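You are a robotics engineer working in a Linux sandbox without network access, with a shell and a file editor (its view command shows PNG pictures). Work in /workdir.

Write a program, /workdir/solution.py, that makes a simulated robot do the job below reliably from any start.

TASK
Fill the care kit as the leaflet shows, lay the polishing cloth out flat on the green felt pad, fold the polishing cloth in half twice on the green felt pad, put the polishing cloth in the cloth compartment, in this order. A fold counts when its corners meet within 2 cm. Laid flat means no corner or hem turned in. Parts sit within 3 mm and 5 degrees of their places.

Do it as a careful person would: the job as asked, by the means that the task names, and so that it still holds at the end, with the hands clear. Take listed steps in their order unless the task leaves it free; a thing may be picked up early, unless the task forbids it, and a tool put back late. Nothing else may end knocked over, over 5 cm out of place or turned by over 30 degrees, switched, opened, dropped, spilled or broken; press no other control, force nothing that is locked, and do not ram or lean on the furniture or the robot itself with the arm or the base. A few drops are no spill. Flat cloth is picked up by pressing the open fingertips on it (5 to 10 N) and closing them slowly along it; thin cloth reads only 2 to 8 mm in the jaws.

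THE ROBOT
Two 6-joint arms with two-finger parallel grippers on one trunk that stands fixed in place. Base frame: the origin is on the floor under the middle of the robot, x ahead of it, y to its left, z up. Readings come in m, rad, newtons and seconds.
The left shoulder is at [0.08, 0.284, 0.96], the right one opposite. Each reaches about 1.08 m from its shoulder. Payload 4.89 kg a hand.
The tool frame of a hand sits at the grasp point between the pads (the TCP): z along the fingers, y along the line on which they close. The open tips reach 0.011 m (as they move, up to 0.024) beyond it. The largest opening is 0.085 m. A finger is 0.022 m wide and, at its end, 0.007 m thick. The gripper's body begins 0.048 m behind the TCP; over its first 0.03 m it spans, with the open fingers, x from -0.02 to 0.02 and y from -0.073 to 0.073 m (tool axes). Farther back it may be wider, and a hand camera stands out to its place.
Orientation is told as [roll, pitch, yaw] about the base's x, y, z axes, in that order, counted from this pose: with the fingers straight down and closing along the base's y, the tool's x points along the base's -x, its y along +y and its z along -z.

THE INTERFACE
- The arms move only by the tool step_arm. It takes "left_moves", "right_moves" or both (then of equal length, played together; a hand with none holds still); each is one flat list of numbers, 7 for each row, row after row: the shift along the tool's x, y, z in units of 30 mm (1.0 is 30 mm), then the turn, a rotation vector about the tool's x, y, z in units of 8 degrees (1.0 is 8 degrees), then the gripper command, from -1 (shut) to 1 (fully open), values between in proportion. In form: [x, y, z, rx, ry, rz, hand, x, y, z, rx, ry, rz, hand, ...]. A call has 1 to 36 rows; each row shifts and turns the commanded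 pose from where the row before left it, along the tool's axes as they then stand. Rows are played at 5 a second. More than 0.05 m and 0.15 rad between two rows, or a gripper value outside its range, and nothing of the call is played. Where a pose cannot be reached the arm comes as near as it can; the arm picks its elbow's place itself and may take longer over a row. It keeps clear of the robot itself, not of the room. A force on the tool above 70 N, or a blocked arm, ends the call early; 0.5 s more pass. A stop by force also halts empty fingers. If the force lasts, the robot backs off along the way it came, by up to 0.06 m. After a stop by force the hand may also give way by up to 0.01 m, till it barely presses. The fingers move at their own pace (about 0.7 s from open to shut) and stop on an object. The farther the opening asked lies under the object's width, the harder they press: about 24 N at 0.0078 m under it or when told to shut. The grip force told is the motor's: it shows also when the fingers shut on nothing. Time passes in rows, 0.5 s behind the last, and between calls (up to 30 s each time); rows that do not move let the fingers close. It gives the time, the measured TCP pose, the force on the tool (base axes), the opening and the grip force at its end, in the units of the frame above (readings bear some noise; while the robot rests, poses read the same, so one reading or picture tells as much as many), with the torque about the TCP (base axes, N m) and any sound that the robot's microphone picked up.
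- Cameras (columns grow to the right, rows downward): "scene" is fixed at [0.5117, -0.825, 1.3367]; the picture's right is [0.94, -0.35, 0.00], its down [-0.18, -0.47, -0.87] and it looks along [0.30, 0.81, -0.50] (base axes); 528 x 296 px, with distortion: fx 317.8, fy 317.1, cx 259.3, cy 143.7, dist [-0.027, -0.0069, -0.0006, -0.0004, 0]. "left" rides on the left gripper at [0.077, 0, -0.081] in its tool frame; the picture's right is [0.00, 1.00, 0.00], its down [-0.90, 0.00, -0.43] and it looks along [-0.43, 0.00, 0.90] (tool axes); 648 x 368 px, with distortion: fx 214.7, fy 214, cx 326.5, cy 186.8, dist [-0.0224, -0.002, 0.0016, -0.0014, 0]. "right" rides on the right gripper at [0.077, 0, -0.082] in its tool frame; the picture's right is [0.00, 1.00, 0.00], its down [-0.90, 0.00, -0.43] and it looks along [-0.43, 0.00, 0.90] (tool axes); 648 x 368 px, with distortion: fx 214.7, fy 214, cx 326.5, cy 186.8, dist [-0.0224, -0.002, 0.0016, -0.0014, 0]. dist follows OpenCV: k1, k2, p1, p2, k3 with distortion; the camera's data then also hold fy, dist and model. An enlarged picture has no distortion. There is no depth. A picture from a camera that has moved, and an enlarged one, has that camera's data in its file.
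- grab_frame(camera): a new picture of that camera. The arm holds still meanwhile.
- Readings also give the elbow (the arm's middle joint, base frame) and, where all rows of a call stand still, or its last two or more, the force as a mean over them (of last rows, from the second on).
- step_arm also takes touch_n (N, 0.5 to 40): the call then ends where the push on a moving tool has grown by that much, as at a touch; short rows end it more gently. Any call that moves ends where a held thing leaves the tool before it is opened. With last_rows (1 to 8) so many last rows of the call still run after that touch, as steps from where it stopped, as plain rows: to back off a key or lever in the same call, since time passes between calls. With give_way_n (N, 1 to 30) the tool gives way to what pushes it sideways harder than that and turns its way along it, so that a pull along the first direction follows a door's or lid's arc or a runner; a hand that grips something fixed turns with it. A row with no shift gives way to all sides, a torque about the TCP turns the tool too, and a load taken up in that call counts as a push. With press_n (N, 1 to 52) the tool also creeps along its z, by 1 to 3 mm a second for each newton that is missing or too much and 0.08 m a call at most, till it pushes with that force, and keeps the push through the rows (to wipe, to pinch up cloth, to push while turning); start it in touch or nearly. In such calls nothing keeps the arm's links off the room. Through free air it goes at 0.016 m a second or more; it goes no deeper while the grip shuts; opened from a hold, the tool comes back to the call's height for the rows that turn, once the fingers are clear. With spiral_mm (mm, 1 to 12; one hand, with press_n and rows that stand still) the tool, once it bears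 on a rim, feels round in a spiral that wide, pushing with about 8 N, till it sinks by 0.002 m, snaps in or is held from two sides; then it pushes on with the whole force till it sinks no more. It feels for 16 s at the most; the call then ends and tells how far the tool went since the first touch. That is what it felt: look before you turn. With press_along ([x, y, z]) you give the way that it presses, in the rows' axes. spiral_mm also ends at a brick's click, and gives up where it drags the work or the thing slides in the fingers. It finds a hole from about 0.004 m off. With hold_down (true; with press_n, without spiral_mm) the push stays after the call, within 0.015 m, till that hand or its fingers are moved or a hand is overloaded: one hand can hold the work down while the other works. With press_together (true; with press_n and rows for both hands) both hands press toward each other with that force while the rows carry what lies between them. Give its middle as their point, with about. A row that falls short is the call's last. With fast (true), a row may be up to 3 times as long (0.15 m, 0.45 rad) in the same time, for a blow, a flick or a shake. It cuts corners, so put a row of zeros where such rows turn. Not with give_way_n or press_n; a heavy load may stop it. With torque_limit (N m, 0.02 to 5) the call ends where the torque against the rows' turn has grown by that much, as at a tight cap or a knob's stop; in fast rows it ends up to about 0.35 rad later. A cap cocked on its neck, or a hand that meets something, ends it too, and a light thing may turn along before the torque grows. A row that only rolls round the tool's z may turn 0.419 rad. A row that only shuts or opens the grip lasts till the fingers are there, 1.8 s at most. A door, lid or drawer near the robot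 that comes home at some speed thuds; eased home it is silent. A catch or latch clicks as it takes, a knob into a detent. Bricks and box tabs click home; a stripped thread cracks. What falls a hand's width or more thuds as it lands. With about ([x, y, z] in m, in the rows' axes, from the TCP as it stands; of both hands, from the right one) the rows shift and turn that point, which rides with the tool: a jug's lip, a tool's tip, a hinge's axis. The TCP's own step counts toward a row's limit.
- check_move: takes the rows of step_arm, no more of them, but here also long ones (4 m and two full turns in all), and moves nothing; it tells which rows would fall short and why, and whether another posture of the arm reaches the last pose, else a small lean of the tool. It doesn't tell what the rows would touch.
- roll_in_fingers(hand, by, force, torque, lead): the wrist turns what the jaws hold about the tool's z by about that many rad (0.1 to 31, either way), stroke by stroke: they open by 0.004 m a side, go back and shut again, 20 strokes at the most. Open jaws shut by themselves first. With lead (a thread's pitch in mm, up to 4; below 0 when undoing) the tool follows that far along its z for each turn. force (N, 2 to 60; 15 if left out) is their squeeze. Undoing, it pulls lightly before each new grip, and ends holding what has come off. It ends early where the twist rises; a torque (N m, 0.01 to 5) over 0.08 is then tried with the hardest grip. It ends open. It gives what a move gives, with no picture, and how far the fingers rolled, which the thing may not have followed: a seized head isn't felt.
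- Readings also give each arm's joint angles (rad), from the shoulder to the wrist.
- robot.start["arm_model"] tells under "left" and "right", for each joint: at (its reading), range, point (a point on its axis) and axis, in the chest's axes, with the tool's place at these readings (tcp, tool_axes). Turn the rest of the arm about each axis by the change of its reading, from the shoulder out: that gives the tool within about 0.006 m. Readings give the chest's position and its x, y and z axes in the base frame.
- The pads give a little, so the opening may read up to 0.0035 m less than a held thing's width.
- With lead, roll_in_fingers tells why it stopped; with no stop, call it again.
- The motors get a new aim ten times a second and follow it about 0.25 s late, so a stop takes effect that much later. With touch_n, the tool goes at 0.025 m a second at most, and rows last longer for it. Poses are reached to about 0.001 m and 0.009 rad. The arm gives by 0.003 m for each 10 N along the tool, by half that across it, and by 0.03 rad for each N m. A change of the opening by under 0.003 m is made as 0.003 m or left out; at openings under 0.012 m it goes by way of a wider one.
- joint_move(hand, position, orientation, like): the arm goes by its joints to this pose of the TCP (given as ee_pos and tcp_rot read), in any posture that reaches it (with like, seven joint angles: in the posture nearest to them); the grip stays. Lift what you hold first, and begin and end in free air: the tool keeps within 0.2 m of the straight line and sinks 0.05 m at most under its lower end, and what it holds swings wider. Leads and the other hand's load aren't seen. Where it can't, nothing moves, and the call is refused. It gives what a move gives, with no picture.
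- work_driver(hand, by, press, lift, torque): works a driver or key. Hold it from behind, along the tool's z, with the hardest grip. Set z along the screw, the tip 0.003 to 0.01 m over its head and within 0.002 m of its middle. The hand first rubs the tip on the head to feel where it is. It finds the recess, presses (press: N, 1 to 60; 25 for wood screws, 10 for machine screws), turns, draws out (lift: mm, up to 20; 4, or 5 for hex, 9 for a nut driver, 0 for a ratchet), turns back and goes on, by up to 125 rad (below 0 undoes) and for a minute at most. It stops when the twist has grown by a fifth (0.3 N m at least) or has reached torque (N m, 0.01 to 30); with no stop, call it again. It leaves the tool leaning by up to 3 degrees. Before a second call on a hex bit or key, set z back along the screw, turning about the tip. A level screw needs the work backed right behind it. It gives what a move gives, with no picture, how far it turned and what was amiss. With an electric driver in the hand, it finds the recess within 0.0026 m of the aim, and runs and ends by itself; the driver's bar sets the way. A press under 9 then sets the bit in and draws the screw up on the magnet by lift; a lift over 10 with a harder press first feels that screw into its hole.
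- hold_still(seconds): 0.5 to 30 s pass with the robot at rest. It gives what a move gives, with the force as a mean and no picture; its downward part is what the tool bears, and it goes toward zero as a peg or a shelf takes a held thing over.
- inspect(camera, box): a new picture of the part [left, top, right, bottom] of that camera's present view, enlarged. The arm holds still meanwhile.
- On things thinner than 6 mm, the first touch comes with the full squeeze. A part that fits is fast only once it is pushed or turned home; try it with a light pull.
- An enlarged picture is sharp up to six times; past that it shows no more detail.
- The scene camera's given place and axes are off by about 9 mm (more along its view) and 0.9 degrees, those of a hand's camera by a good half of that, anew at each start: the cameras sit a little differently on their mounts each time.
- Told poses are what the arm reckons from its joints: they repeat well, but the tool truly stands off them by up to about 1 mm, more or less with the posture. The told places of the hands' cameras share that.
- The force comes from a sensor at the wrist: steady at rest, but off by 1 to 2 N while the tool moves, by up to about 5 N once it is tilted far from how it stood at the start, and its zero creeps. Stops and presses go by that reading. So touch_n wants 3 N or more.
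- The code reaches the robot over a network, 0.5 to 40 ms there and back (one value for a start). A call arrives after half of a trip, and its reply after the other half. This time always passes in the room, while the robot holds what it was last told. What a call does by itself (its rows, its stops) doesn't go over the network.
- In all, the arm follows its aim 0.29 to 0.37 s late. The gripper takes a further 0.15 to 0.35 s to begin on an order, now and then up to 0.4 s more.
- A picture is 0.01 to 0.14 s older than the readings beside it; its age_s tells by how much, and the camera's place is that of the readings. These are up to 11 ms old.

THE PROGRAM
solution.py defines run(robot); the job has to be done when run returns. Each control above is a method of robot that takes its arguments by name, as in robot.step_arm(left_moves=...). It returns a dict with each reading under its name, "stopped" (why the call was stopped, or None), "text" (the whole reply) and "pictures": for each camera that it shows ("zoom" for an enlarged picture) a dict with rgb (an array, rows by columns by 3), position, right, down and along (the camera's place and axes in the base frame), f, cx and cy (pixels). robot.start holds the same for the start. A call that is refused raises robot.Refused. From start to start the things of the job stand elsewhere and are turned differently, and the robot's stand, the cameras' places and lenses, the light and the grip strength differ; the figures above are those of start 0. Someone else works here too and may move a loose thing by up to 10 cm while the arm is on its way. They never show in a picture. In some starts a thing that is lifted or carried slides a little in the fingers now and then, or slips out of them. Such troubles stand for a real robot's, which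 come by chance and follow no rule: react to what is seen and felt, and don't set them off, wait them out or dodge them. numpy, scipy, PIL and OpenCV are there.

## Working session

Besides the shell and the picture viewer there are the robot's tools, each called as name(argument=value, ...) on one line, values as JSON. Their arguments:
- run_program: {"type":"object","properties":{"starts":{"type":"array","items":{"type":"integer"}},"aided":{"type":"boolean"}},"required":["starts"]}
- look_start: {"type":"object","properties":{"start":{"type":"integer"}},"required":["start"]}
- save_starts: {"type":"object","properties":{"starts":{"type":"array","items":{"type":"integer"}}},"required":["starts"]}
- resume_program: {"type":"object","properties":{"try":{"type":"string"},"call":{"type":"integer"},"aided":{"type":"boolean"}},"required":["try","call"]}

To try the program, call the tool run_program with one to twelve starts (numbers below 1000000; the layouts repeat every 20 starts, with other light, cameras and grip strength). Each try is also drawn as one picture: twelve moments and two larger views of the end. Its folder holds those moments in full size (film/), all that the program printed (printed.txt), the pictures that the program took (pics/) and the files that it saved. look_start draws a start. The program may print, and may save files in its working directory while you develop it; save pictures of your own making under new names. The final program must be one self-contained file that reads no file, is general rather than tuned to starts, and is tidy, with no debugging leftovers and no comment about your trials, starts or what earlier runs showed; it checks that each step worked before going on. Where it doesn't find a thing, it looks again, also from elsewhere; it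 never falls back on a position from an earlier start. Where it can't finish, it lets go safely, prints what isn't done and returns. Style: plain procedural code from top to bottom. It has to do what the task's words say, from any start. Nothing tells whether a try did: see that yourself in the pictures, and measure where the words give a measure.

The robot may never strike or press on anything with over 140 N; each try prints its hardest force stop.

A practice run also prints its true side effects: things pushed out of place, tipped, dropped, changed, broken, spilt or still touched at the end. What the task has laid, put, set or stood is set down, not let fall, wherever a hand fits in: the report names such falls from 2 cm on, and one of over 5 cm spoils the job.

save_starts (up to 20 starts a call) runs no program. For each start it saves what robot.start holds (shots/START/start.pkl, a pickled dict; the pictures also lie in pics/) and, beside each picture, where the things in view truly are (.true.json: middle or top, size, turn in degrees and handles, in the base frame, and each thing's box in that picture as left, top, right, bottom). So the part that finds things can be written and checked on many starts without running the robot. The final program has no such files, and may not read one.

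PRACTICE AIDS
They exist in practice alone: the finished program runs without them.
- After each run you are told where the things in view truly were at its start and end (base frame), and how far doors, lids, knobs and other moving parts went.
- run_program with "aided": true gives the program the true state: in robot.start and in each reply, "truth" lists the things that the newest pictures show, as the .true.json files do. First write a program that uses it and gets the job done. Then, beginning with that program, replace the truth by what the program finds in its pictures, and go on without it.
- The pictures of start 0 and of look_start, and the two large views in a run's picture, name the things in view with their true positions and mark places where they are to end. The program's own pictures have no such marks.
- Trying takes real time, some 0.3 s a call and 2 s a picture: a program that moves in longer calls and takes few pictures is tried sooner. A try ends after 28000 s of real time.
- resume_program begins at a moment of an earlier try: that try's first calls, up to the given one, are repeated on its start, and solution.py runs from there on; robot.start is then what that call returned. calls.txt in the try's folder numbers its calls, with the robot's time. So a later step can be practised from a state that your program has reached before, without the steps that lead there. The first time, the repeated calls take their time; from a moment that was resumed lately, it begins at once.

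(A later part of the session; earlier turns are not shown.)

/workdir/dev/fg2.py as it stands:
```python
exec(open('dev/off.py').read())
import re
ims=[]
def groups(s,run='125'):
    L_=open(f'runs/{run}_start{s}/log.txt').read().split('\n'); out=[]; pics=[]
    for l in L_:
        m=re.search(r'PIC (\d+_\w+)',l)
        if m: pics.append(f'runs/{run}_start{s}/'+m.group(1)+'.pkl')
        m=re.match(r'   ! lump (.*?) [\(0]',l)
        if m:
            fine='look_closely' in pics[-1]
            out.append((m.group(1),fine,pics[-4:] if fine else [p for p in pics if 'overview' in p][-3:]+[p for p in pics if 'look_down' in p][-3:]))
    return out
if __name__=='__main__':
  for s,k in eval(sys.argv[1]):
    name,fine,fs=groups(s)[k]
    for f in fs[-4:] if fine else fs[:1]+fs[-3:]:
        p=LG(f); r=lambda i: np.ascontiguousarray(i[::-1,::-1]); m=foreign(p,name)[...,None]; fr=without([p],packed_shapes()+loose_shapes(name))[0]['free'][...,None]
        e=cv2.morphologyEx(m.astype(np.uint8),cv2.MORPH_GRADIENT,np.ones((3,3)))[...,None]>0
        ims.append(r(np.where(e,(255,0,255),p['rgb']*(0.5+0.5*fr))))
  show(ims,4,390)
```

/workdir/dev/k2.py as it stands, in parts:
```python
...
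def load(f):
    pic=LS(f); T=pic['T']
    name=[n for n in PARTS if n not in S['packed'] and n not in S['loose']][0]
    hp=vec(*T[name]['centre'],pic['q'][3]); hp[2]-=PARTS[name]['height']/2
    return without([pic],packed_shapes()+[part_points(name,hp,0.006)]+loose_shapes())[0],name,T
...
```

```bash
cd /workdir && sed -n 1,70p src/30_find.py; cat src/70_run.py; cat mk.sh; cat dev/r_drop.py
```

```text
# ---------------------------------------------------------------- the pad, the tray and the parts

PAD_SIZE = (0.346, 0.346, 0.003)
TRAY_SIZE = (0.202, 0.342, 0.034)
TRAY_FLOOR = 0.006
TRAY_PLATE = 0.022
TRAY_WALL = 0.006
COMPARTMENT = vec(0, 0.07, TRAY_FLOOR)
TRAY_BAYS = (((0, 0.07), (0.19, 0.19)), ((0, -0.098), (0.19, 0.134)))
PLAY = 0.002

# The parts in the leaflet's order. size: diameter or sides; shape: heights with the share of that size
# there; shown: the rings of that shape that bear its colour; tone: that colour, and the heights at
# which to look for it; hold: height of the fingertips on the part; width: what the jaws close on;
# for a part on its side, waist: where along its height it is taken; ends: the rings that can be seen then.
STICK = dict(size=0.018, shape=((0, 1), (0.052, 1), (0.062, 0.67)), shown=(0, 1, 2),
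             levels=(0.010, 0.020, 0.030, 0.040, 0.050), hold=0.034, width=0.018, waist=0.031)
PARTS = {
    "wax tin": dict(size=0.056, shape=((0, 1), (0.023, 1), (0.030, 1)), shown=(1, 2),
                    tone="lacquer", levels=(0.030,), hold=0.019, width=0.056, waist=0.018, seam=0.021),
    "cork block": dict(size=(0.080, 0.050), shape=((0, 1), (0.030, 1)), shown=(0, 1),
                       tone="cork", levels=(0.030,), hold=0.019, width=0.050),
    "wax brush": dict(size=0.044, shape=((0, 1), (0.021, 1), (0.0325, 1), (0.040, 0.55), (0.046, 0.52), (0.052, 0.66),
                                         (0.060, 0.55)), shown=(1, 2), ends=(1, 6),
                      tone="beech", levels=(0.022, 0.032), hold=0.041, width=0.028, waist=0.024),
    "oil bottle": dict(size=0.034, shape=((0, 1), (0.061, 1), (0.075, 0.62), (0.091, 0.62)), shown=(0, 1),
                       tone="brown", levels=(0.056, 0.064), hold=0.040, width=0.034, waist=0.035),
    "red wax stick": dict(STICK, tone="red"),
    "yellow wax stick": dict(STICK, tone="yellow"),
    "black wax stick": dict(STICK, tone="black"),
}
FLAT_PARTS = ("wax tin", "cork block")

# For each colour, how well a part has to stand out, and the mix of red, green and blue that shows its edge.
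LEAST_MATCH = {"lacquer": 0.29, "yellow": 0.12, "cork": 0.42, "beech": 0.32, "brown": 0.2, "red": 0.24, "black": 0.15}
EDGE_MIX = {"lacquer": (1, 0, -0.6), "yellow": (1, 0, -0.6), "cork": (1, 0, -0.6), "beech": (1, 0, -0.6),
            "brown": (2, 0, -1.7), "red": (2, -2, 0), "black": (-0.6, -0.6, -0.6)}

# The pockets in the tray's own frame.
POCKETS = {
    "wax tin": (0.058, -0.070), "cork block": (-0.030, -0.068), "wax brush": (0.060, -0.135),
    "oil bottle": (0.004, -0.135), "red wax stick": (-0.076, -0.151),
    "yellow wax stick": (-0.076, -0.113), "black wax stick": (-0.043, -0.132),
}


def height_of(name):
    return PARTS[name]["shape"][-1][0]


def outline(size, z, centre=(0, 0)):
    if np.size(size) == 1:
        return circle_edges(centre, size, z, 32)
    return rectangle_edges(centre, size, z, spacing=0.006)


def pad_model(pic, place):
    return [(mix(pic, -1, 1, 0), *block_outline(pic, place, PAD_SIZE), 0.08)]


def tray_model(pic, place):
    """The tray's outline where it is plain to see, the inner edges of its rims and its empty pockets."""
    wood = mix(pic, 0, 0, 1.1)
    points, normals = block_outline(pic, place, TRAY_SIZE)
    toward = (pic["eye"] - place[:3]) @ turn(place[3]) - points
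    side_face = TRAY_SIZE[2] * (toward * normals).sum(1) / toward[:, 2]
    plain = (side_face < 0.0005) | (side_face > 0.012)
    edges = [(wood, points[plain], normals[plain], 0.3)]
    edges += [(-wood, *rectangle_edges(centre, size, TRAY_SIZE[2]), 0.15) for centre, size in TRAY_BAYS]
    for name, centre in POCKETS.items():


# ---------------------------------------------------------------- the job

def leave():
    """Set down on the pad whatever the hands still hold, and take them clear."""
    holding = [hand for hand in HANDS if S["grip"][hand] == 0 and opening(hand) > 0.0007]
    if holding:
        start = np.mean([here(hand)[:3] for hand in holding], 0)
        over = placed(S["pad"], vec(-0.06, 0, 0.3))
        follow({hand: [shifted(here(hand), (over[2] - start[2]) * UP), shifted(here(hand), over - start)] for hand in holding})
        follow({hand: [shifted(here(hand), -0.28 * UP)] for hand in holding}, 0.005, touch_n=4)
        let_go(holding, max(opening(hand) for hand in holding) + 0.02)
    for hand in HANDS:
        park(hand)


def run(robot):
    begin(robot)
    to_do = ["fill the care kit", "lay the cloth out flat", "fold the cloth twice", "put the cloth in its compartment"]
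    try:
        survey()
        fill_kit()
        to_do.pop(0)
        corners = spread_cloth()
        to_do.pop(0)
        packet, along = fold_cloth(corners)
        to_do.pop(0)
        stow_cloth(packet, along)
        print("The job is done.")
    except (Stuck, robot.Refused) as reason:
        print(f"Stopped, as {reason}. Not done: {'; '.join(to_do)}.")
    if "edge" in S:
        leave()
#!/bin/bash
cd /workdir; cat src/*.py dev/dbg.py > solution.py; [ -n "$2" ] && python3 dev/st.py "$2" >> solution.py; cat dev/$1.py >> solution.py; python3 -m py_compile solution.py
# kit only; the bench opens the jaws part way through the first carry of chosen parts
_carry = carry_part
def carry_part(name, grasp, q):
    if name in D['plan'] and name not in S['loose']:
        kind = D['plan'].pop(name); rng = D['rng']
        start = here('right'); z = S['table'] + PARTS[name]['hold'] + (0.056 if len(S['packed']) < 4 else 0.075)
        ks = np.linspace(0, 1, 101); pts = start[:3] + ks[:, None] * (q - start)[:3]
        inside = ground_height(pts) > S['table']; k0 = ks[inside.argmax()]; L = apart(start, q)
        k = k0 + (rng.uniform(-0.03, 0.0) if kind == 'wall' else rng.uniform(0.0, 0.7) * (1 - k0) * L) / L
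        if len(S['packed']) >= 4: z = S['table'] + 0.128 if kind != 'wall' else z
        a, b = at_level(start, z), at_level(q, z)
        move('right', a, step=0.02); move('right', a + (b - a) * min(k, 0.95), step=0.03)
        set_grip(['right'], grasp['width'] + 0.012); set_grip(['right'], 0)
        log('   ! DROP', name, kind, r3((here('right')[:3] - S['tray'][:3]), 3))
        return False
    return _carry(name, grasp, q)
_fp = find_and_pack
def find_and_pack(name):
    t0 = S['now']['t']; bad = name in D['plan']
    try: _fp(name); bad and log('   ! ok', name, round(S['now']['t'] - t0))
    except Stuck as e: log('   ! STUCK', name); raise
_fill = fill_kit
def fill_kit():
    try: _fill()
    except Stuck: pass

def _held(name, grasp):
    t = seen(name)
    if t:
        e = (vec(*t['centre']) - held_place(name, grasp)[:3] - height_of(name) / 2 * UP) * 1000
        log('   held', name, r3(e, 1), t.get('yaw'))
        if np.abs(e).max() > 3: log('   ! held', name, r3(e, 1))
_seat = seat_part
def seat_part(name, grasp, probes):
    _held(name, grasp); D['probes'] = 0; ok = _seat(name, grasp, probes)
    D.setdefault('pr', []).append(D['probes'])
    if not ok: log('   ! seat failed', name)
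    return ok
hook('lower_onto', lambda o, *a: D.update(probes=D.get('probes', 0) + 1))
hook('sight_tray', lambda o, *a: S['packed'] and log('   ! sight_tray', r3(o)))
def _kit(o):
    keep('kit'); T = D['truth']; tr = T['care kit tray']; place = vec(*tr['centre'][:2], 0.74, np.radians(tr['yaw'] + 90))
    e = {n: np.linalg.norm(vec(*T[n]['centre']) - placed(place, vec(*POCKETS[n], TRAY_FLOOR + height_of(n) / 2))) for n in PARTS}
    log('   = kit', round(S['now']['t']), 'probes', ''.join(map(str, D.get('pr', []))), 'worst', round(max(e.values()) * 1000))
hook('fill_kit', _kit)
hook('draw_onto_pad', lambda o, *a: D.update(draws=D.get('draws', 0) + 1))
hook('stroke', lambda o, *a: D.update(strokes=D.get('strokes', 0) + 1))
def _flat(o):
    if seen('polishing cloth'): order()
    keep('flat'); log('   = flat', o is not None, 'draws', D.get('draws'), 'strokes', D.get('strokes'), cl() and (cl()[1:], gaps(seen('polishing cloth'))))
hook('smoothed_corners', _flat)
hook('pinch', lambda o, p: log('   = pinch', o, [opening(h) for h in p]))
hook('grasp_hem', lambda o, *a: log('   = hem', o, [opening(h) for h in HANDS]))
hook('grasp_crease', lambda o, *a: log('   = crease', o, opening('right')))
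def _neat(o, points, along, length, width):
    sides = (np.ptp(points @ along), np.ptp(points @ leftward(along))); tag = 'strip' if length > 0.2 else 'packet'
    keep(tag); log('   =', tag, o, r3(sides, 3), round(area(points) / np.prod(sides), 3), seen('polishing cloth') and (seen('polishing cloth')['top_z'], short()))
hook('is_neat', _neat)
hook('overhang_at', lambda o, *a: log('   = slid', round(o, 3), S['robot'].r.start.get('truth') and short(peek(box=(60, 70, 330, 230)))))
hook('lies_in_compartment', lambda o: log('   = end', o, seen('polishing cloth') and short()))
def _ironed(o, hand, *way, **k):
    if k.get('press_n') and len(way) == 2: look('right', here('right')[:3], 0.16)
hook('move', _ironed)
def report():
    for l in open('log.txt'):
        l = l.rstrip()
        if l.startswith(('   ! DROP', '   ! ok', '   ! STUCK', '   ! fetch', '   ! stand', '   ! seat', 'hook', '   = kit', '   = end')) or l.startswith('   =') and 'False' in l: print(l.strip()[:150].replace('np.float64', ''))
        elif 'stopped in' in l and 'as was asked' not in l or 'left the tool' in l or ('TOUCH' in l or 'as was asked' in l) and ('pick_part' in l or 'drag' in l): print('!', l[:45], l[l.find(' w='):][:70])
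    print(round(S['now']['t']), round(time.time() - D['t0']))
_run = run
def run(robot):
    seed = int(robot.start['pictures']['scene']['rgb'].sum()) % 100000
    D['rng'] = rng = np.random.default_rng(seed); names = list(PARTS)
    D['plan'] = {names[i]: str(rng.choice(['wall', 'over'])) for i in rng.choice(7, 3, replace=False)}
    try: _run(Spy(robot))
    finally: report()
```

```bash
cd /workdir && cat dev/dbg.py; cat dev/off.py; cat dev/t14.py; cat dev/ly.py; cat dev/x.sh
```

```text
# ---- dev helpers
import pickle, time, sys, traceback
D = dict(n=0, calls=0, truth={}, t0=time.time())
def log(*a):
    with open('log.txt', 'a') as f: print(*a, file=f)
def r3(v, k=4): return np.round(np.array(v, float), k).tolist()
def who():
    return '/'.join([f.name for f in traceback.extract_stack()[:-2] if f.name not in ('follow', 'move', '<module>', 'run', 'look', 'call', 'wrapped', '<lambda>', '<listcomp>','<dictcomp>') and f.filename == who.__code__.co_filename][-2:])
class Spy:
    def __init__(s, robot): s.r = robot; s.start = robot.start; s.Refused = robot.Refused
    def __getattr__(s, name):
        def call(**kw):
            r = getattr(s.r, name)(**kw); D['calls'] += 1
            D['truth'].update({t['name']: t for t in r.get('truth') or []})
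            if name in ('grab_frame', 'inspect'):
                pic = dict(list(r['pictures'].values())[0]); h = kw['camera']; pic.update(hand=h, truth=r.get('truth'))
                if h in HANDS: pic.update(q=here(h), width=opening(h))
                pic['S'] = {k: v for k, v in S.items() if k not in ('robot', 'now') and not callable(v)}
                D['n'] += 1; D['last'] = r.get('truth'); tag = f"{D['n']:03d}_{who().split('/')[-1]}"
                pickle.dump(pic, open(tag + '.pkl', 'wb')); log(f"#{D['calls']} PIC {tag} {h}")
            else:
                old = S['now']; S['now'] = r
                for h in HANDS:
                    if h + '_moves' in kw or kw.get('hand') == h:
                        extra = [l[:160] for l in r['text'].split('\n') if not l.startswith(('chest', 'left joints', 'right joints', 'left_', 'right_', 't:', 'stopped'))]
                        log(f"#{D['calls']} t={r['t']:.1f} {who()} {h[0]} q={r3(here(h))} F={r[h+'_wrist_force']} w={r[h+'_width']}", (r['stopped'] or '')[:90], extra or '')
                S['now'] = old
            return r
        return call
def keep(tag): pickle.dump({k: v for k, v in S.items() if k not in ('robot', 'now') and not callable(v)}, open(f'{tag}.state', 'wb')); log('STATE', tag, D['calls'])
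def hook(name, after):
    f = globals()[name]
    def wrapped(*a, **k):
        out = f(*a, **k)
        try: after(out, *a, **k)
        except Exception as e: log('hook', name, repr(e))
        return out
    globals()[name] = wrapped
def seen(name): return {t['name']: t for t in D.get('last') or []}.get(name)
hook('fit_part', lambda o, pic, n, pl: log('   fit', n, r3(o[0]), round(o[1], 2), 'err', seen(n) and r3((o[0][:2] - seen(n)['centre'][:2]) * 1000, 1), seen(n) and seen(n)['centre']))
hook('track_tray', lambda o, *a: log('   tray', o, r3(S['tray']), [(t['name'], t.get('centre'), t.get('yaw')) for t in D.get('last') or [] if 'tray' in t['name'] or (t['name'] in PARTS and t['name'] not in S['loose'] and t['name'] not in S['packed'])]))
hook('spot_parts', lambda o, *a: log('   spot', {n: round(apart(p, D['truth'][n]['centre']) * 1000) if n in D['truth'] else r3(p) for n, p in S['loose'].items()}))
hook('plan_grasp', lambda o, *a: log('   plan', o and {k: round(float(v), 3) for k, v in o.items()}))
hook('survey', lambda o: (log('   survey', {k: r3(S[k]) for k in ('pad', 'tray', 'edge', 'table')}, {h: r3(S['mount'][h] * 1000, 1) for h in HANDS}), keep('survey')))
def spy(tag, at=None, size=0.5):
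    pic = D.get('scene')
    if pic is None: pic = D['scene'] = dict(position=vec(0.5117,-0.825,1.3367), right=vec(.94,-.35,0), down=vec(-.18,-.47,-.87), along=vec(.3,.81,-.5))
    at = vec(S['pad'][0]-0.12, S['pad'][1]-0.03, 0.76) if at is None else at
    d = at - pic['position']; z = d @ pic['along']; u = 318*(d@pic['right'])/z+259; v = 317*(d@pic['down'])/z+144; s = 318*size/z/2
    r = S['robot'].r.inspect(camera='scene', box=[int(max(0,u-s*1.4)), int(max(0,v-s*0.8)), int(min(528,u+s*1.4)), int(min(296,v+s*0.8))]); D['calls'] += 1; D['n'] += 1
    pickle.dump(dict(rgb=r['pictures']['zoom']['rgb'][::-1,::-1]), open(f"{D['n']:03d}_spy_{tag}.pkl", 'wb'))
    t = {t['name']: t for t in r.get('truth') or []}.get('polishing cloth'); log(f"#{D['calls']} SPY", tag, t and (t['own_corners'], t['top_z'], t['lies_open']))
def cl():
    t = seen('polishing cloth'); return t and (t['own_corners'], t['top_z'], t['lies_open'])
hook('cloth_points', lambda o, *a, **k: cl() and log('   cloth', cl(), gaps(seen('polishing cloth'))))
def resume(robot, state):
    import base64
    now = robot.start if 'left_ee_pos' in robot.start else robot.step_arm(left_moves=[0]*6+[-1])
    key = min(state, key=lambda k: abs(k[0] - now['t'])); log('resume', key, now['t'])
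    S.clear(); S.update(pickle.loads(base64.b64decode(state[key]))); S['robot'] = Spy(robot); S['now'] = now
    for h in HANDS: S['grip'][h] = 0 if opening(h) < 0.01 else opening(h)
def quick(robot):
    begin(Spy(robot)); T = {t['name']: t for t in robot.start['truth']}; p = T['green felt pad']['top']
    S.update(pad=vec(p[0], p[1], 0.74, 0), table=0.74, edge=p[0] - 0.2, tray=vec(p[0] + 0.067, p[1] - 0.385, 0.74, 0), packed=[], loose={}, end=-0.6)
    c = T['cork block']['centre']; D['seed'] = int(robot.start['pictures']['scene']['rgb'].sum()) % 100000
def peek(cam='scene', box=(100, 90, 300, 210), tag=None):
    r = S['robot'].r.inspect(camera=cam, box=list(box)); D['calls'] += 1
    if tag: D['n'] += 1; pickle.dump(dict(rgb=r['pictures']['zoom']['rgb'][::-1,::-1]), open(f"{D['n']:03d}_spy_{tag}.pkl", 'wb'))
    return {t['name']: t for t in r.get('truth') or []}.get('polishing cloth')
def gaps(t):
    c = np.array(t['own_corners']); d = np.linalg.norm(c[:, None] - c, axis=-1) * 1000
    return sorted(np.round(d[np.triu_indices(4, 1)]).astype(int).tolist())
def order():
    c = np.array(seen('polishing cloth')['own_corners']); m = c.mean(0)
    S['order'] = [int(np.argmax((c - m) @ heading((k + 0.5) * QUARTER))) for k in range(4)]
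def signed(t=None, skew=0.0):
    """NL-FL, NR-FR, FR-FL in strip axes (along, across), mm"""
    t = t or seen('polishing cloth'); c = np.array(t['own_corners'])[S['order']] @ turn(skew) * 1000
    return dict(far=r3(c[0] - c[3], 0), near=r3(c[1] - c[2], 0), flap=r3(((c[1] + c[2]) - (c[0] + c[3])) / 2, 0), gaps=gaps(t), top=t['top_z'], open=t['lies_open'])
def spy_pinch():
    for h, i, j in (('left', 0, 3), ('right', 1, 2)):
        t = peek() if h == 'left' else t
        if t:
            d = np.linalg.norm((np.array(t['own_corners'])[S['order']] - here(h)[:3])[:, :2], axis=1) * 1000
            print('   pinch', h, 'top', round(d[i]), 'bottom', round(d[j]), 'w', opening(h))
hook('drawn_cloth', lambda o, *a: log('   drawn', r3([o[:, 1].min(), o[:, 1].max(), area(o) / SIDE ** 2], 3)))
hook('corners_of', lambda o, p: log('   corners', r3(o[0][:, :2], 3), 'blunt', round(o[1], 3), 'area', round(area(p) / SIDE ** 2, 3)))
def raw(t=None):
    t = t or peek(); return t and np.round(np.array(t['own_corners'])[S['order']] * 1000).astype(int).tolist()
def short(t=None):
    d = signed(t); return [[int(v) for v in d[k]] for k in ('far', 'near', 'flap')] + ['max', max(d['gaps']) if max(d['gaps']) < 200 else d['gaps'][1]]
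def side(tag, at, size=0.1):
    pic = look('left', at, size)
hook('fit_lying', lambda o, pic, n, pl: log('   ! lying', n, r3(o[0], 3), round(o[1], 2), seen(n) and seen(n)['centre']))
hook('stand_up', lambda o, n, pl: log('   ! stand_up', n, o))
hook('stray_lump', lambda o, pics, n, *a: log('   ! lump', n, len(o) and (r3(o.mean(0), 3), r3(np.ptp(o, axis=0), 3)), D['truth'].get(n, {}).get('centre')))
hook('stray_grasp', lambda o, *a: log('   ! grasp', o and (r3(o[0], 3), round(o[1], 3))))
hook('fetch_stray', lambda o, *a: log('   ! fetch', o))
import sys,glob,pickle,os
for f in sorted(glob.glob('/workdir/src/*.py')): exec(compile(open(f).read(),f,'exec'))
np.set_printoptions(precision=4,suppress=True,linewidth=200)
S["grey"]={}; S["mount"]={h:np.zeros(6) for h in HANDS}
def L(d,n):
    p=pickle.load(open(f'{d}/{n}.pkl','rb')); return prepared(p,p['hand'],p['q'],p['width'])
def TR(d):
    s=int(d.split('start')[1])%20; import json; T={}
    for f in glob.glob(f'/workdir/shots/{s}/pics/*.true.json'): T.update({t['name']:t for t in json.load(open(f))['things']})
    for f in glob.glob(d+'/p_*.pkl'): T.update({t['name']:t for t in pickle.load(open(f,'rb'))['truth'] or []})
    return T
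def show(ims,cols,W=None,out='v/a.png'):
    ims=[np.clip(i,0,255).astype(np.uint8) for i in ims]; ims=[i if i.ndim==3 else np.dstack([i]*3) for i in ims]
    W=W or 1400//cols; H=int(W*ims[0].shape[0]/ims[0].shape[1]); ims=[cv2.resize(i,(W,H),interpolation=cv2.INTER_AREA) for i in ims]
    while len(ims)%cols: ims.append(ims[0]*0)
    cv2.imwrite(out,np.vstack([np.hstack(ims[i:i+cols]) for i in range(0,len(ims),cols)])[...,::-1])
def tv(pic,c,half,z,cell=0.001,image=None):
    return np.ascontiguousarray(sample(pic,pic['rgb'] if image is None else image,grid(c,half,z,cell))[::-1,::-1])
DS=sorted(glob.glob('runs/03[23]_start*'))
def LS(f):
    f=glob.glob('runs/'+f+'*.pkl')[0]; p=pickle.load(open(f,'rb')); S.update(p['S']); o=prepared(p,p['hand'],p['q'],p['width']); o['T']={t['name']:t for t in p.get('truth') or []}; return o
def LG(f,G=None):
    f=f if f.endswith('.pkl') else glob.glob('runs/'+f+'*.pkl')[0]; p=pickle.load(open(f,'rb')); S.update(p['S']); h=p['hand']
    if G and h in S['grey']:
        k=G/S['grey'][h].mean(); S['grey']=dict(S['grey']); S['grey'][h]=S['grey'][h]*k; p['rgb']=np.clip(p['rgb']*k,0,255).astype(np.uint8)
    o=prepared(p,h,p['q'],p['width']); o['T']={t['name']:t for t in p.get('truth') or []}; return o
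def LH(f,G=None,gam=1.35):
    p=pickle.load(open(f,'rb')); S.update(p['S']); h=p['hand']
    if G and h in S['grey'] and S['grey'][h].mean()<G-8:
        g=S['grey'][h]; gam=1+(gam-1)*min(1,(G-g.mean())/45); S['grey']=dict(S['grey']); S['grey'][h]=g*G/g.mean()
        p['rgb']=np.clip(S['grey'][h]*((p['rgb']+4.0)/g)**gam-4,0,255).astype(np.uint8)
    o=prepared(p,h,p['q'],p['width']); o['T']={t['name']:t for t in p.get('truth') or []}; return o
exec(open('dev/fg2.py').read().split("if __name__")[0])
from multiprocessing import Pool
def job(a):
    s,k,(name,fine,fs)=a
    pics=[LG(f) for f in fs]; T=[p['T'][name] for p in pics if name in p['T']]
    if not T: return ''
    c=vec(*T[-1]['centre'])
    if fine and apart(c,pics[-1]['eye'])>0.05: return ''
    lump=stray_lump(pics,name,c if fine else bench_middle(),0.07 if fine else 0.36,0.002 if fine else 0.004)
    if not len(lump): return f'{s} {k} {name} fine={fine} NONE'
    g=fine and stray_grasp(name,lump)
    return f"{s} {k} {name} {'fine' if fine else 'coarse'} err {np.round((lump.mean(0)-c)*1000)} ptp {np.round(np.ptp(lump,axis=0)*1000)}"+(f" grasp {np.round((g[0][:3]-c)*1000)} yaw {g[0][3]:.2f} w {g[1]:.3f} tilt {T[-1].get('tilt')}" if g else '')
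run=sys.argv[1]
J=[(s,k,g) for s in [int(d.split('start')[1]) for d in sorted(glob.glob(f'runs/{run}_start*'))] for k,g in enumerate(groups(s,run)) if k<int(sys.argv[2])]
with Pool(2) as P: print('\n'.join(x for x in P.map(job,J) if x))
exec(open('dev/off.py').read())
import re
from multiprocessing import Pool
def job(a):
    f,name=a
    try:
        p=LG(f); S.setdefault('end',-0.6); S.setdefault('loose',{})
        t=p['T'].get(name)
        pic=without([p],other_things(name))[0]
        c=vec(*(p['eye'][:2]),S['table'])
        place,met=fit_lying(pic,name,match_lying([pic],name,c,0.08)[1])
        sc,up=match_part([pic],name,place,0.05)
        um=fit_part(pic,name,up)[1] if up is not None else -1
        return f"{f[5:-17]:20s} {name:17s} lying {met:.2f} upright {um:.2f} score {sc:.2f} off {apart(place,p['eye']):.3f} truth {t and (t['centre'], round(apart(t['centre'],place),3))}"
    except Exception as e: return f'{f} {e!r}'
J=[]
for f in sorted(glob.glob('runs/*/log.txt')):
    L_=open(f).read().split('\n')
    for i,l in enumerate(L_):
        m=re.search(r'PIC (\d+_(?:sight_lying|look_closely))',l)
        if m:
            n=next((re.match(r'   ! lying (.*?) \[',x) for x in L_[i+1:i+3] if x.startswith('   ! lying')),None)
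            g=f[:-7]+m.group(1)+'.pkl'
            if n and os.path.exists(g): J.append((g,n.group(1)))
with Pool(6) as P: print('\n'.join(P.map(job,J)))
#!/bin/bash
# x.sh template 'params' state
cd /workdir; python3 -c "
import sys; open('dev/r_x.py','w').write(open('dev/$1.tpl').read().replace('PARAMS', sys.argv[1]))" "$2"; ./mk.sh r_x "$3"
```

```bash
cd /workdir && ls runs | tail -12; for s in 427 420 421; do echo == $s; grep -n '^   !\|^   spot\|^   =' runs/126_start$s/log.txt | cut -c1-230 | head -70; done
```

```text
126_start419
126_start420
126_start421
126_start422
126_start423
126_start424
126_start425
126_start426
126_start427
126_start428
126_start429
126_start430
== 427
29:   spot {'cork block': 4, 'wax tin': 0, 'wax brush': 0, 'oil bottle': 3, 'red wax stick': 3, 'yellow wax stick': 2, 'black wax stick': 2}
41:   ! DROP wax tin wall [-0.115, 0.086, 0.075]
52:   spot {'cork block': 3, 'wax tin': 10, 'wax brush': 1, 'oil bottle': 4, 'red wax stick': 2, 'yellow wax stick': 2, 'black wax stick': 2}
55:   ! lying wax tin [0.737, -0.179, 0.74, -0.063] 0.39 [0.729, -0.177, 0.767]
69:   ! held wax tin [-1.3, -2.2, 12.6]
75:   ! ok wax tin 56
120:   ! DROP oil bottle over [-0.017, -0.155, 0.098]
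128:   ! sight_tray [0.8616, -0.22, 0.7395, -0.0105]
135:   spot {'oil bottle': 3, 'red wax stick': 1, 'yellow wax stick': 2, 'black wax stick': 2}
138:   ! lying oil bottle [0.769, -0.435, 0.74, 0.1] 0.22 [0.78, -0.436, 0.786]
157:   ! ok oil bottle 57
185:   ! DROP yellow wax stick over [-0.093, -0.114, 0.128]
189:   ! sight_tray [0.862, -0.2201, 0.7395, -0.0105]
196:   spot {'black wax stick': 2}
206:   ! lump yellow wax stick ([0.801, -0.335, 0.771], [0.056, 0.012, 0.016]) [0.804, -0.333, 0.771]
215:   ! lump yellow wax stick ([0.804, -0.334, 0.773], [0.06, 0.018, 0.024]) [0.804, -0.333, 0.771]
216:   ! grasp ([0.804, -0.334, 0.777, 0.0, 0.0, 0.0], np.float64(0.028))
222:   ! fetch False
225:   ! sight_tray [0.8615, -0.22, 0.7395, -0.0102]
232:   spot {'black wax stick': 3}
242:   ! lump yellow wax stick ([0.802, -0.344, 0.78], [0.052, 0.012, 0.048]) [0.805, -0.342, 0.771]
251:   ! lump yellow wax stick ([0.801, -0.344, 0.771], [0.06, 0.018, 0.022]) [0.805, -0.342, 0.771]
252:   ! grasp ([0.813, -0.345, 0.764, 0.0, 0.0, 0.0], np.float64(0.028))
262:   ! fetch True
265:   ! sight_tray [0.8617, -0.2203, 0.7395, -0.0114]
272:   spot {'black wax stick': 2}
275:   ! lying yellow wax stick [0.718, 0.076, 0.743, 0.003] 0.9 [0.718, 0.076, 0.752]
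285:   ! stand_up yellow wax stick True
302:   ! ok yellow wax stick 155
323:   = kit 382 probes 1111111 worst 12
379:   = flat True draws 1 strokes 5 ((0.753, 0.99), [289, 294, 294, 296, 413, 416])
388:   = pinch True [0.0021, 0.0021]
411:   = strip True [0.27, 0.151] 0.977 (0.755, [[-1, 7, 2], [-6, 1, 7], [-292, -2, -16], 'max', 9])
416:   = hem True [0.0021, 0.0021]
438:   = packet True [0.149, 0.15] 0.973 (0.755, [[-1, 5, 0], [3, 1, -3], [-3, 1, 2], 'max', 7])
453:   = slid 0.012 [[-1, 6, 0], [4, -1, -1], [-2, 2, 2], 'max', 8]
456:   = crease 0.007 0.0028
465:   = end True [[-2, 3, -4], [-9, -5, 0], [8, 3, -2], 'max', 14]
== 420
29:   spot {'cork block': 2, 'wax tin': 2, 'wax brush': 2, 'oil bottle': 0, 'red wax stick': 3, 'yellow wax stick': 2, 'black wax stick': 1}
41:   ! DROP wax tin wall [-0.12, 0.075, 0.075]
52:   spot {'cork block': 2, 'wax tin': 12, 'wax brush': 2, 'oil bottle': 1, 'red wax stick': 2, 'yellow wax stick': 1, 'black wax stick': 2}
55:   ! lying wax tin [0.772, -0.055, 0.74, 0.434] 0.31 [0.764, -0.06, 0.768]
59:   ! lying wax tin [0.765, -0.059, 0.74, 3.588] 0.59 [0.764, -0.06, 0.768]
63:   ! lying wax tin [0.772, -0.055, 0.74, 0.43] 0.34 [0.764, -0.06, 0.768]
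82:   spot {'cork block': 2, 'wax tin': 11, 'wax brush': 1, 'oil bottle': 1, 'red wax stick': 0, 'yellow wax stick': 3, 'black wax stick': 3}
85:   ! lying wax tin [0.76, -0.064, 0.74, 3.571] 0.47 [0.766, -0.061, 0.767]
89:   ! lying wax tin [1.078, -0.418, 0.74, 2.723] 0.0 [0.766, -0.061, 0.767]
107:   spot {'cork block': 2, 'wax tin': 8, 'wax brush': 1, 'oil bottle': 1, 'yellow wax stick': 1, 'black wax stick': 1}
110:   ! lying wax tin [0.762, -0.064, 0.74, 3.622] 0.0 [0.767, -0.062, 0.767]
121:   ! lump wax tin ([0.769, -0.067, 0.776], [0.052, 0.076, 0.088]) [0.767, -0.062, 0.767]
130:   ! lump wax tin ([0.768, -0.062, 0.766], [0.044, 0.056, 0.06]) [0.767, -0.062, 0.767]
131:   ! grasp ([0.768, -0.063, 0.737, 0.175, 0.0, 0.0], np.float64(0.068))
141:   ! fetch True
150:   spot {'cork block': 2, 'wax tin': 18, 'wax brush': 2, 'oil bottle': 1, 'red wax stick': 2, 'yellow wax stick': 1, 'black wax stick': 2}
153:   ! lying wax tin [0.783, 0.126, 0.743, 0.413] 0.51 [0.776, 0.122, 0.771]
157:   ! lying wax tin [0.768, 0.119, 0.743, 3.594] 0.55 [0.776, 0.122, 0.771]
161:   ! lying wax tin [0.782, 0.126, 0.743, 0.44] 0.44 [0.776, 0.122, 0.771]
165:   ! lying wax tin [0.782, 0.126, 0.743, 0.422] 0.57 [0.776, 0.122, 0.771]
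169:   ! lying wax tin [0.782, 0.126, 0.743, 0.429] 0.55 [0.776, 0.122, 0.771]
192:   spot {'cork block': 2, 'wax tin': 20, 'wax brush': 1, 'oil bottle': 1, 'red wax stick': 0, 'yellow wax stick': 2, 'black wax stick': 4}
195:   ! lying wax tin [0.783, 0.126, 0.743, 0.44] 0.46 [0.777, 0.122, 0.77]
199:   ! lying wax tin [0.767, 0.117, 0.743, 3.575] 0.44 [0.777, 0.122, 0.77]
222:   spot {'cork block': 3, 'wax tin': 13, 'wax brush': 1, 'oil bottle': 2, 'yellow wax stick': 1, 'black wax stick': 1}
225:   ! lying wax tin [0.768, 0.117, 0.743, 3.577] 0.44 [0.777, 0.121, 0.771]
229:   ! lying wax tin [0.784, 0.125, 0.743, 0.427] 0.57 [0.777, 0.121, 0.771]
233:   ! lying wax tin [0.784, 0.125, 0.743, 0.42] 0.56 [0.777, 0.121, 0.771]
237:   ! lying wax tin [0.784, 0.125, 0.743, 0.426] 0.55 [0.777, 0.121, 0.771]
248:   ! lump wax tin ([0.78, 0.109, 0.77], [0.044, 0.076, 0.068]) [0.777, 0.121, 0.771]
257:   ! lump wax tin ([0.779, 0.122, 0.772], [0.048, 0.058, 0.074]) [0.777, 0.121, 0.771]
258:   ! grasp ([0.779, 0.123, 0.737, -0.175, 0.0, 0.0], np.float64(0.066))
268:   ! fetch True
277:   spot {'cork block': 2, 'wax tin': 18, 'wax brush': 2, 'oil bottle': 1, 'red wax stick': 2, 'yellow wax stick': 1, 'black wax stick': 2}
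280:   ! lying wax tin [0.781, 0.127, 0.743, 0.471] 0.56 [0.775, 0.124, 0.771]
284:   ! lying wax tin [0.781, 0.128, 0.743, 0.484] 0.41 [0.775, 0.124, 0.771]
288:   ! lying wax tin [0.781, 0.127, 0.743, 0.478] 0.55 [0.775, 0.124, 0.771]
292:   ! lying wax tin [0.781, 0.127, 0.743, 0.464] 0.56 [0.775, 0.124, 0.771]
296:   ! lying wax tin [0.766, 0.12, 0.743, 3.619] 0.47 [0.775, 0.124, 0.771]
302:   ! STUCK wax tin
304:   = kit 306 probes  worst 413
381:   = flat False draws 1 strokes 7 ((0.77, 0.88), [255, 288, 291, 291, 388, 407])
== 421
29:   spot {'cork block': 3, 'wax tin': 4, 'wax brush': 2, 'oil bottle': 2, 'red wax stick': 4, 'yellow wax stick': 2, 'black wax stick': 3}
89:   ! DROP oil bottle over [-0.028, -0.137, 0.096]
98:   ! sight_tray [0.9111, -0.1678, 0.7391, -0.0056]
105:   spot {'oil bottle': 3, 'red wax stick': 3, 'yellow wax stick': 3, 'black wax stick': 2}
108:   ! lying oil bottle [0.761, -0.317, 0.739, -0.005] 0.15 [0.734, -0.317, 0.786]
126:   ! ok oil bottle 55
138:   ! DROP red wax stick wall [-0.101, -0.144, 0.109]
143:   ! sight_tray [0.9109, -0.1676, 0.7391, -0.0059]
150:   spot {'yellow wax stick': 3, 'black wax stick': 0}
160:   ! lump red wax stick ([0.811, -0.311, 0.807], [0.016, 0.016, 0.06]) [0.812, -0.312, 0.805]
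169:   ! lump red wax stick ([0.81, -0.313, 0.804], [0.016, 0.02, 0.062]) [0.812, -0.312, 0.805]
170:   ! grasp ([0.81, -0.313, 0.786, 1.222, 0.0, 0.0], np.float64(0.028))
180:   ! fetch True
183:   ! sight_tray [0.9115, -0.1693, 0.7391, -0.0038]
190:   spot {'red wax stick': 3, 'yellow wax stick': 2, 'black wax stick': 2}
193:   ! lying red wax stick [0.763, 0.121, 0.742, 0.267] 0.33 [0.776, 0.125, 0.774]
198:   ! sight_tray [0.911, -0.1696, 0.7391, -0.0037]
205:   spot {'red wax stick': 6, 'yellow wax stick': 2, 'black wax stick': 2}
208:   ! lying red wax stick [0.762, 0.12, 0.742, 0.31] 0.33 [0.776, 0.125, 0.774]
213:   ! sight_tray [0.9114, -0.1679, 0.7391, -0.0044]
220:   spot {'red wax stick': 6, 'yellow wax stick': 3}
223:   ! lying red wax stick [0.763, 0.12, 0.742, 0.258] 0.32 [0.776, 0.125, 0.774]
234:   ! lump red wax stick ([0.775, 0.109, 0.784], [0.02, 0.084, 0.092]) [0.776, 0.125, 0.774]
243:   ! lump red wax stick ([0.775, 0.124, 0.773], [0.016, 0.018, 0.064]) [0.776, 0.125, 0.774]
244:   ! grasp ([0.775, 0.124, 0.755, 0.0, 0.0, 0.0], np.float64(0.028))
254:   ! fetch True
257:   ! sight_tray [0.9111, -0.1677, 0.7391, -0.0044]
264:   spot {'red wax stick': 3, 'yellow wax stick': 3, 'black wax stick': 2}
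267:   ! lying red wax stick [0.763, 0.12, 0.742, 0.251] 0.36 [0.777, 0.124, 0.774]
272:   ! sight_tray [0.9113, -0.1684, 0.7391, -0.0046]
279:   spot {'red wax stick': 2, 'yellow wax stick': 2, 'black wax stick': 2}
282:   ! lying red wax stick [0.76, 0.122, 0.742, 3.182] 0.35 [0.777, 0.124, 0.774]
287:   ! sight_tray [0.9115, -0.1693, 0.7391, -0.0043]
294:   spot {'red wax stick': 8, 'yellow wax stick': 3}
297:   ! lying red wax stick [0.763, 0.12, 0.742, 0.187] 0.31 [0.777, 0.124, 0.774]
308:   ! lump red wax stick ([0.775, 0.108, 0.784], [0.02, 0.084, 0.092]) [0.777, 0.124, 0.774]
317:   ! lump red wax stick ([0.776, 0.123, 0.772], [0.018, 0.018, 0.064]) [0.777, 0.124, 0.774]
318:   ! grasp ([0.776, 0.123, 0.754, 0.0, 0.0, 0.0], np.float64(0.028))
328:   ! fetch True
329:   ! STUCK red wax stick
331:   = kit 370 probes 1111 worst 447
407:   = flat False draws 1 strokes 7 ((0.768, 0.91), [266, 290, 290, 293, 399, 407])
```

```bash
cd /workdir && sed -n 190,214p runs/126_start421/log.txt | cut -c1-200; echo; sed -n 52,76p runs/126_start427/log.txt | cut -c1-200; python3 - <<'E'
import json,glob
for s in range(20):
    T={}
    for f in glob.glob(f'shots/{s}/pics/*.true.json'): T.update({t['name']:t for t in json.load(open(f))['things']})
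    print(s,T['green felt pad']['top'],T['care kit tray']['centre'])
E
```

```text
   spot {'red wax stick': 3, 'yellow wax stick': 2, 'black wax stick': 2}
#147 t=224.4 sight_lying/look_closely r q=[0.8516, 0.1437, 0.8855, 0.0038, 0.2608, 0.1857] F=[0.7, 0.2, 0.7] w=0.0  
#148 PIC 042_look_closely right
   ! lying red wax stick [0.763, 0.121, 0.742, 0.267] 0.33 [0.776, 0.125, 0.774]
   fit red wax stick [0.7758, 0.1251, 0.7421, 0.0] 1.0 err [-0.2, 0.1] [0.776, 0.125, 0.774]
   plan None
#149 t=227.1 search_for/sight_tray r q=[0.7622, -0.1706, 0.9779, 0.0019, -0.098, 0.0018] F=[0.7, 0.6, -0.3] w=0.0  
#150 PIC 043_sight_tray right
   ! sight_tray [0.911, -0.1696, 0.7391, -0.0037]
#151 t=229.6 search_for/overview r q=[0.8688, -0.1898, 0.9587, 0.183, -0.1022, 0.0734] F=[0.5, 0.1, -0.4] w=0.0  
#152 PIC 044_overview right
#153 t=231.9 search_for/overview r q=[0.8694, -0.0305, 0.9591, 0.1762, 0.0477, 0.1909] F=[0.5, 0.3, -0.4] w=0.0  
#154 PIC 045_overview right
#155 t=234.9 search_for/overview r q=[0.8691, -0.3475, 0.96, 0.1772, -0.1733, 0.0143] F=[1.1, 0.2, -0.5] w=0.0  
#156 PIC 046_overview right
   spot {'red wax stick': 6, 'yellow wax stick': 2, 'black wax stick': 2}
#157 t=239.4 sight_lying/look_closely r q=[0.8506, 0.1431, 0.8834, 0.0006, 0.2634, 0.1819] F=[1.2, 0.0, -0.2] w=0.0  
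#158 PIC 047_look_closely right
   ! lying red wax stick [0.762, 0.12, 0.742, 0.31] 0.33 [0.776, 0.125, 0.774]
   fit red wax stick [0.7753, 0.1244, 0.7421, 0.0] 1.0 err [-0.7, -0.6] [0.776, 0.125, 0.774]
   plan None
#159 t=242.3 search_for/sight_tray r q=[0.7622, -0.1714, 0.9786, -0.0002, -0.098, 0.004] F=[0.7, -0.3, -0.2] w=0.0  
#160 PIC 048_sight_tray right
   ! sight_tray [0.9114, -0.1679, 0.7391, -0.0044]
#161 t=244.1 search_for/overview r q=[0.8695, -0.3074, 0.9593, -0.1736, -0.1555, 0.0222] F=[0.9, 0.4, 0.0] w=0.0  

   spot {'cork block': 3, 'wax tin': 10, 'wax brush': 1, 'oil bottle': 4, 'red wax stick': 2, 'yellow wax stick': 2, 'black wax stick': 2}
#43 t=65.4 sight_lying/look_closely r q=[0.8094, -0.1775, 0.8831, -0.0, -0.002, 0.002] F=[-0.3, -0.4, -0.5] w=0.0  
#44 PIC 017_look_closely right
   ! lying wax tin [0.737, -0.179, 0.74, -0.063] 0.39 [0.729, -0.177, 0.767]
   fit wax tin [0.7312, -0.1782, 0.7395, 0.0] 0.52 err [2.2, -1.2] [0.729, -0.177, 0.767]
   plan {'turn': 0.0, 'along': 0.0, 'width': 0.056, 'lean': 0.0, 'end': 0.698, 'start': 0.0, 'open': 0.076, 'room': 0.003}
#45 t=68.4 find_and_pack/pick_part r q=[0.7338, -0.1686, 0.8576, 0.0, -0.002, -0.009] F=[0.1, -0.1, -0.2] w=0.0759  
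#46 PIC 018_pick_part right
   fit wax tin [0.7307, -0.1751, 0.7395, 0.0] 0.68 err [1.7, 1.9] [0.729, -0.177, 0.767]
#47 t=70.1 find_and_pack/pick_part r q=[0.7309, -0.1743, 0.7773, -0.0, -0.002, 0.004] F=[0.0, -0.1, 0.6] w=0.0759  
#48 t=71.7 find_and_pack/pick_part r q=[0.7312, -0.1744, 0.7543, 0.0, 0.0, 0.004] F=[-0.2, -0.4, 0.2] w=0.0759  
#49 t=74.1 pick_part/set_grip r q=[0.7308, -0.1746, 0.7545, -0.0, 0.002, 0.0] F=[0.1, -0.5, 0.0] w=0.0549  
#50 t=75.4 carry/<genexpr> r q=[0.7311, -0.1753, 0.8068, -0.0, 0.004, 0.0] F=[-0.2, -0.3, -0.8] w=0.0549  
#51 t=77.8 carry/<genexpr> r q=[0.9193, -0.2928, 0.8062, 0.691, 0.0015, 0.0013] F=[-0.2, -0.2, -0.8] w=0.0549  
#52 PIC 019_pack_part right
   tray True [0.862, -0.2211, 0.7395, -0.0032] [('wax tin', [0.918, -0.295, 0.819], 136.0), ('care kit tray', [0.862, -0.22, 0.757], -90.0)]
   held wax tin [-1.3, -2.2, 12.6] 136.0
   ! held wax tin [-1.3, -2.2, 12.6]
#53 t=78.8 seat_part/lower_onto r q=[0.92, -0.2907, 0.8066, 0.7, -0.0025, -0.0048] F=[-0.1, 0.0, -0.6] w=0.0549  
#54 t=82.8 seat_part/lower_onto r q=[0.92, -0.2903, 0.7649, 0.691, -0.0016, 0.0051] F=[-0.5, 0.8, -0.4] w=0.0549 stopped in row 17 (right hand): the force on the tool changed by as much as was asked; 
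#55 t=84.1 seat_part/seat_part r q=[0.9202, -0.2895, 0.7606, 0.693, 0.0005, 0.0056] F=[0.2, 3.6, 3.6] w=0.0549  
#56 t=86.0 pack_part/set_grip r q=[0.9203, -0.2899, 0.7606, 0.693, -0.001, 0.0044] F=[0.5, -2.5, 0.4] w=0.0612  
#57 t=87.3 find_and_pack/rise r q=[0.9204, -0.2905, 0.8549, 0.691, -0.001, 0.0044] F=[-0.1, -0.3, -0.4] w=0.0616  
   ! ok wax tin 56
   plan {'turn': 0.0, 'along': 0.0, 'width': 0.05, 'lean': 0.0, 'end': 0.0, 'start': 0.209, 'open': 0.07, 'room': 0.001}
0 [0.845, 0.215, 0.743] [0.912, -0.17, 0.757]Traceback (most recent call last):
  File "<stdin>", line 5, in <module>
KeyError: 'care kit tray'
```

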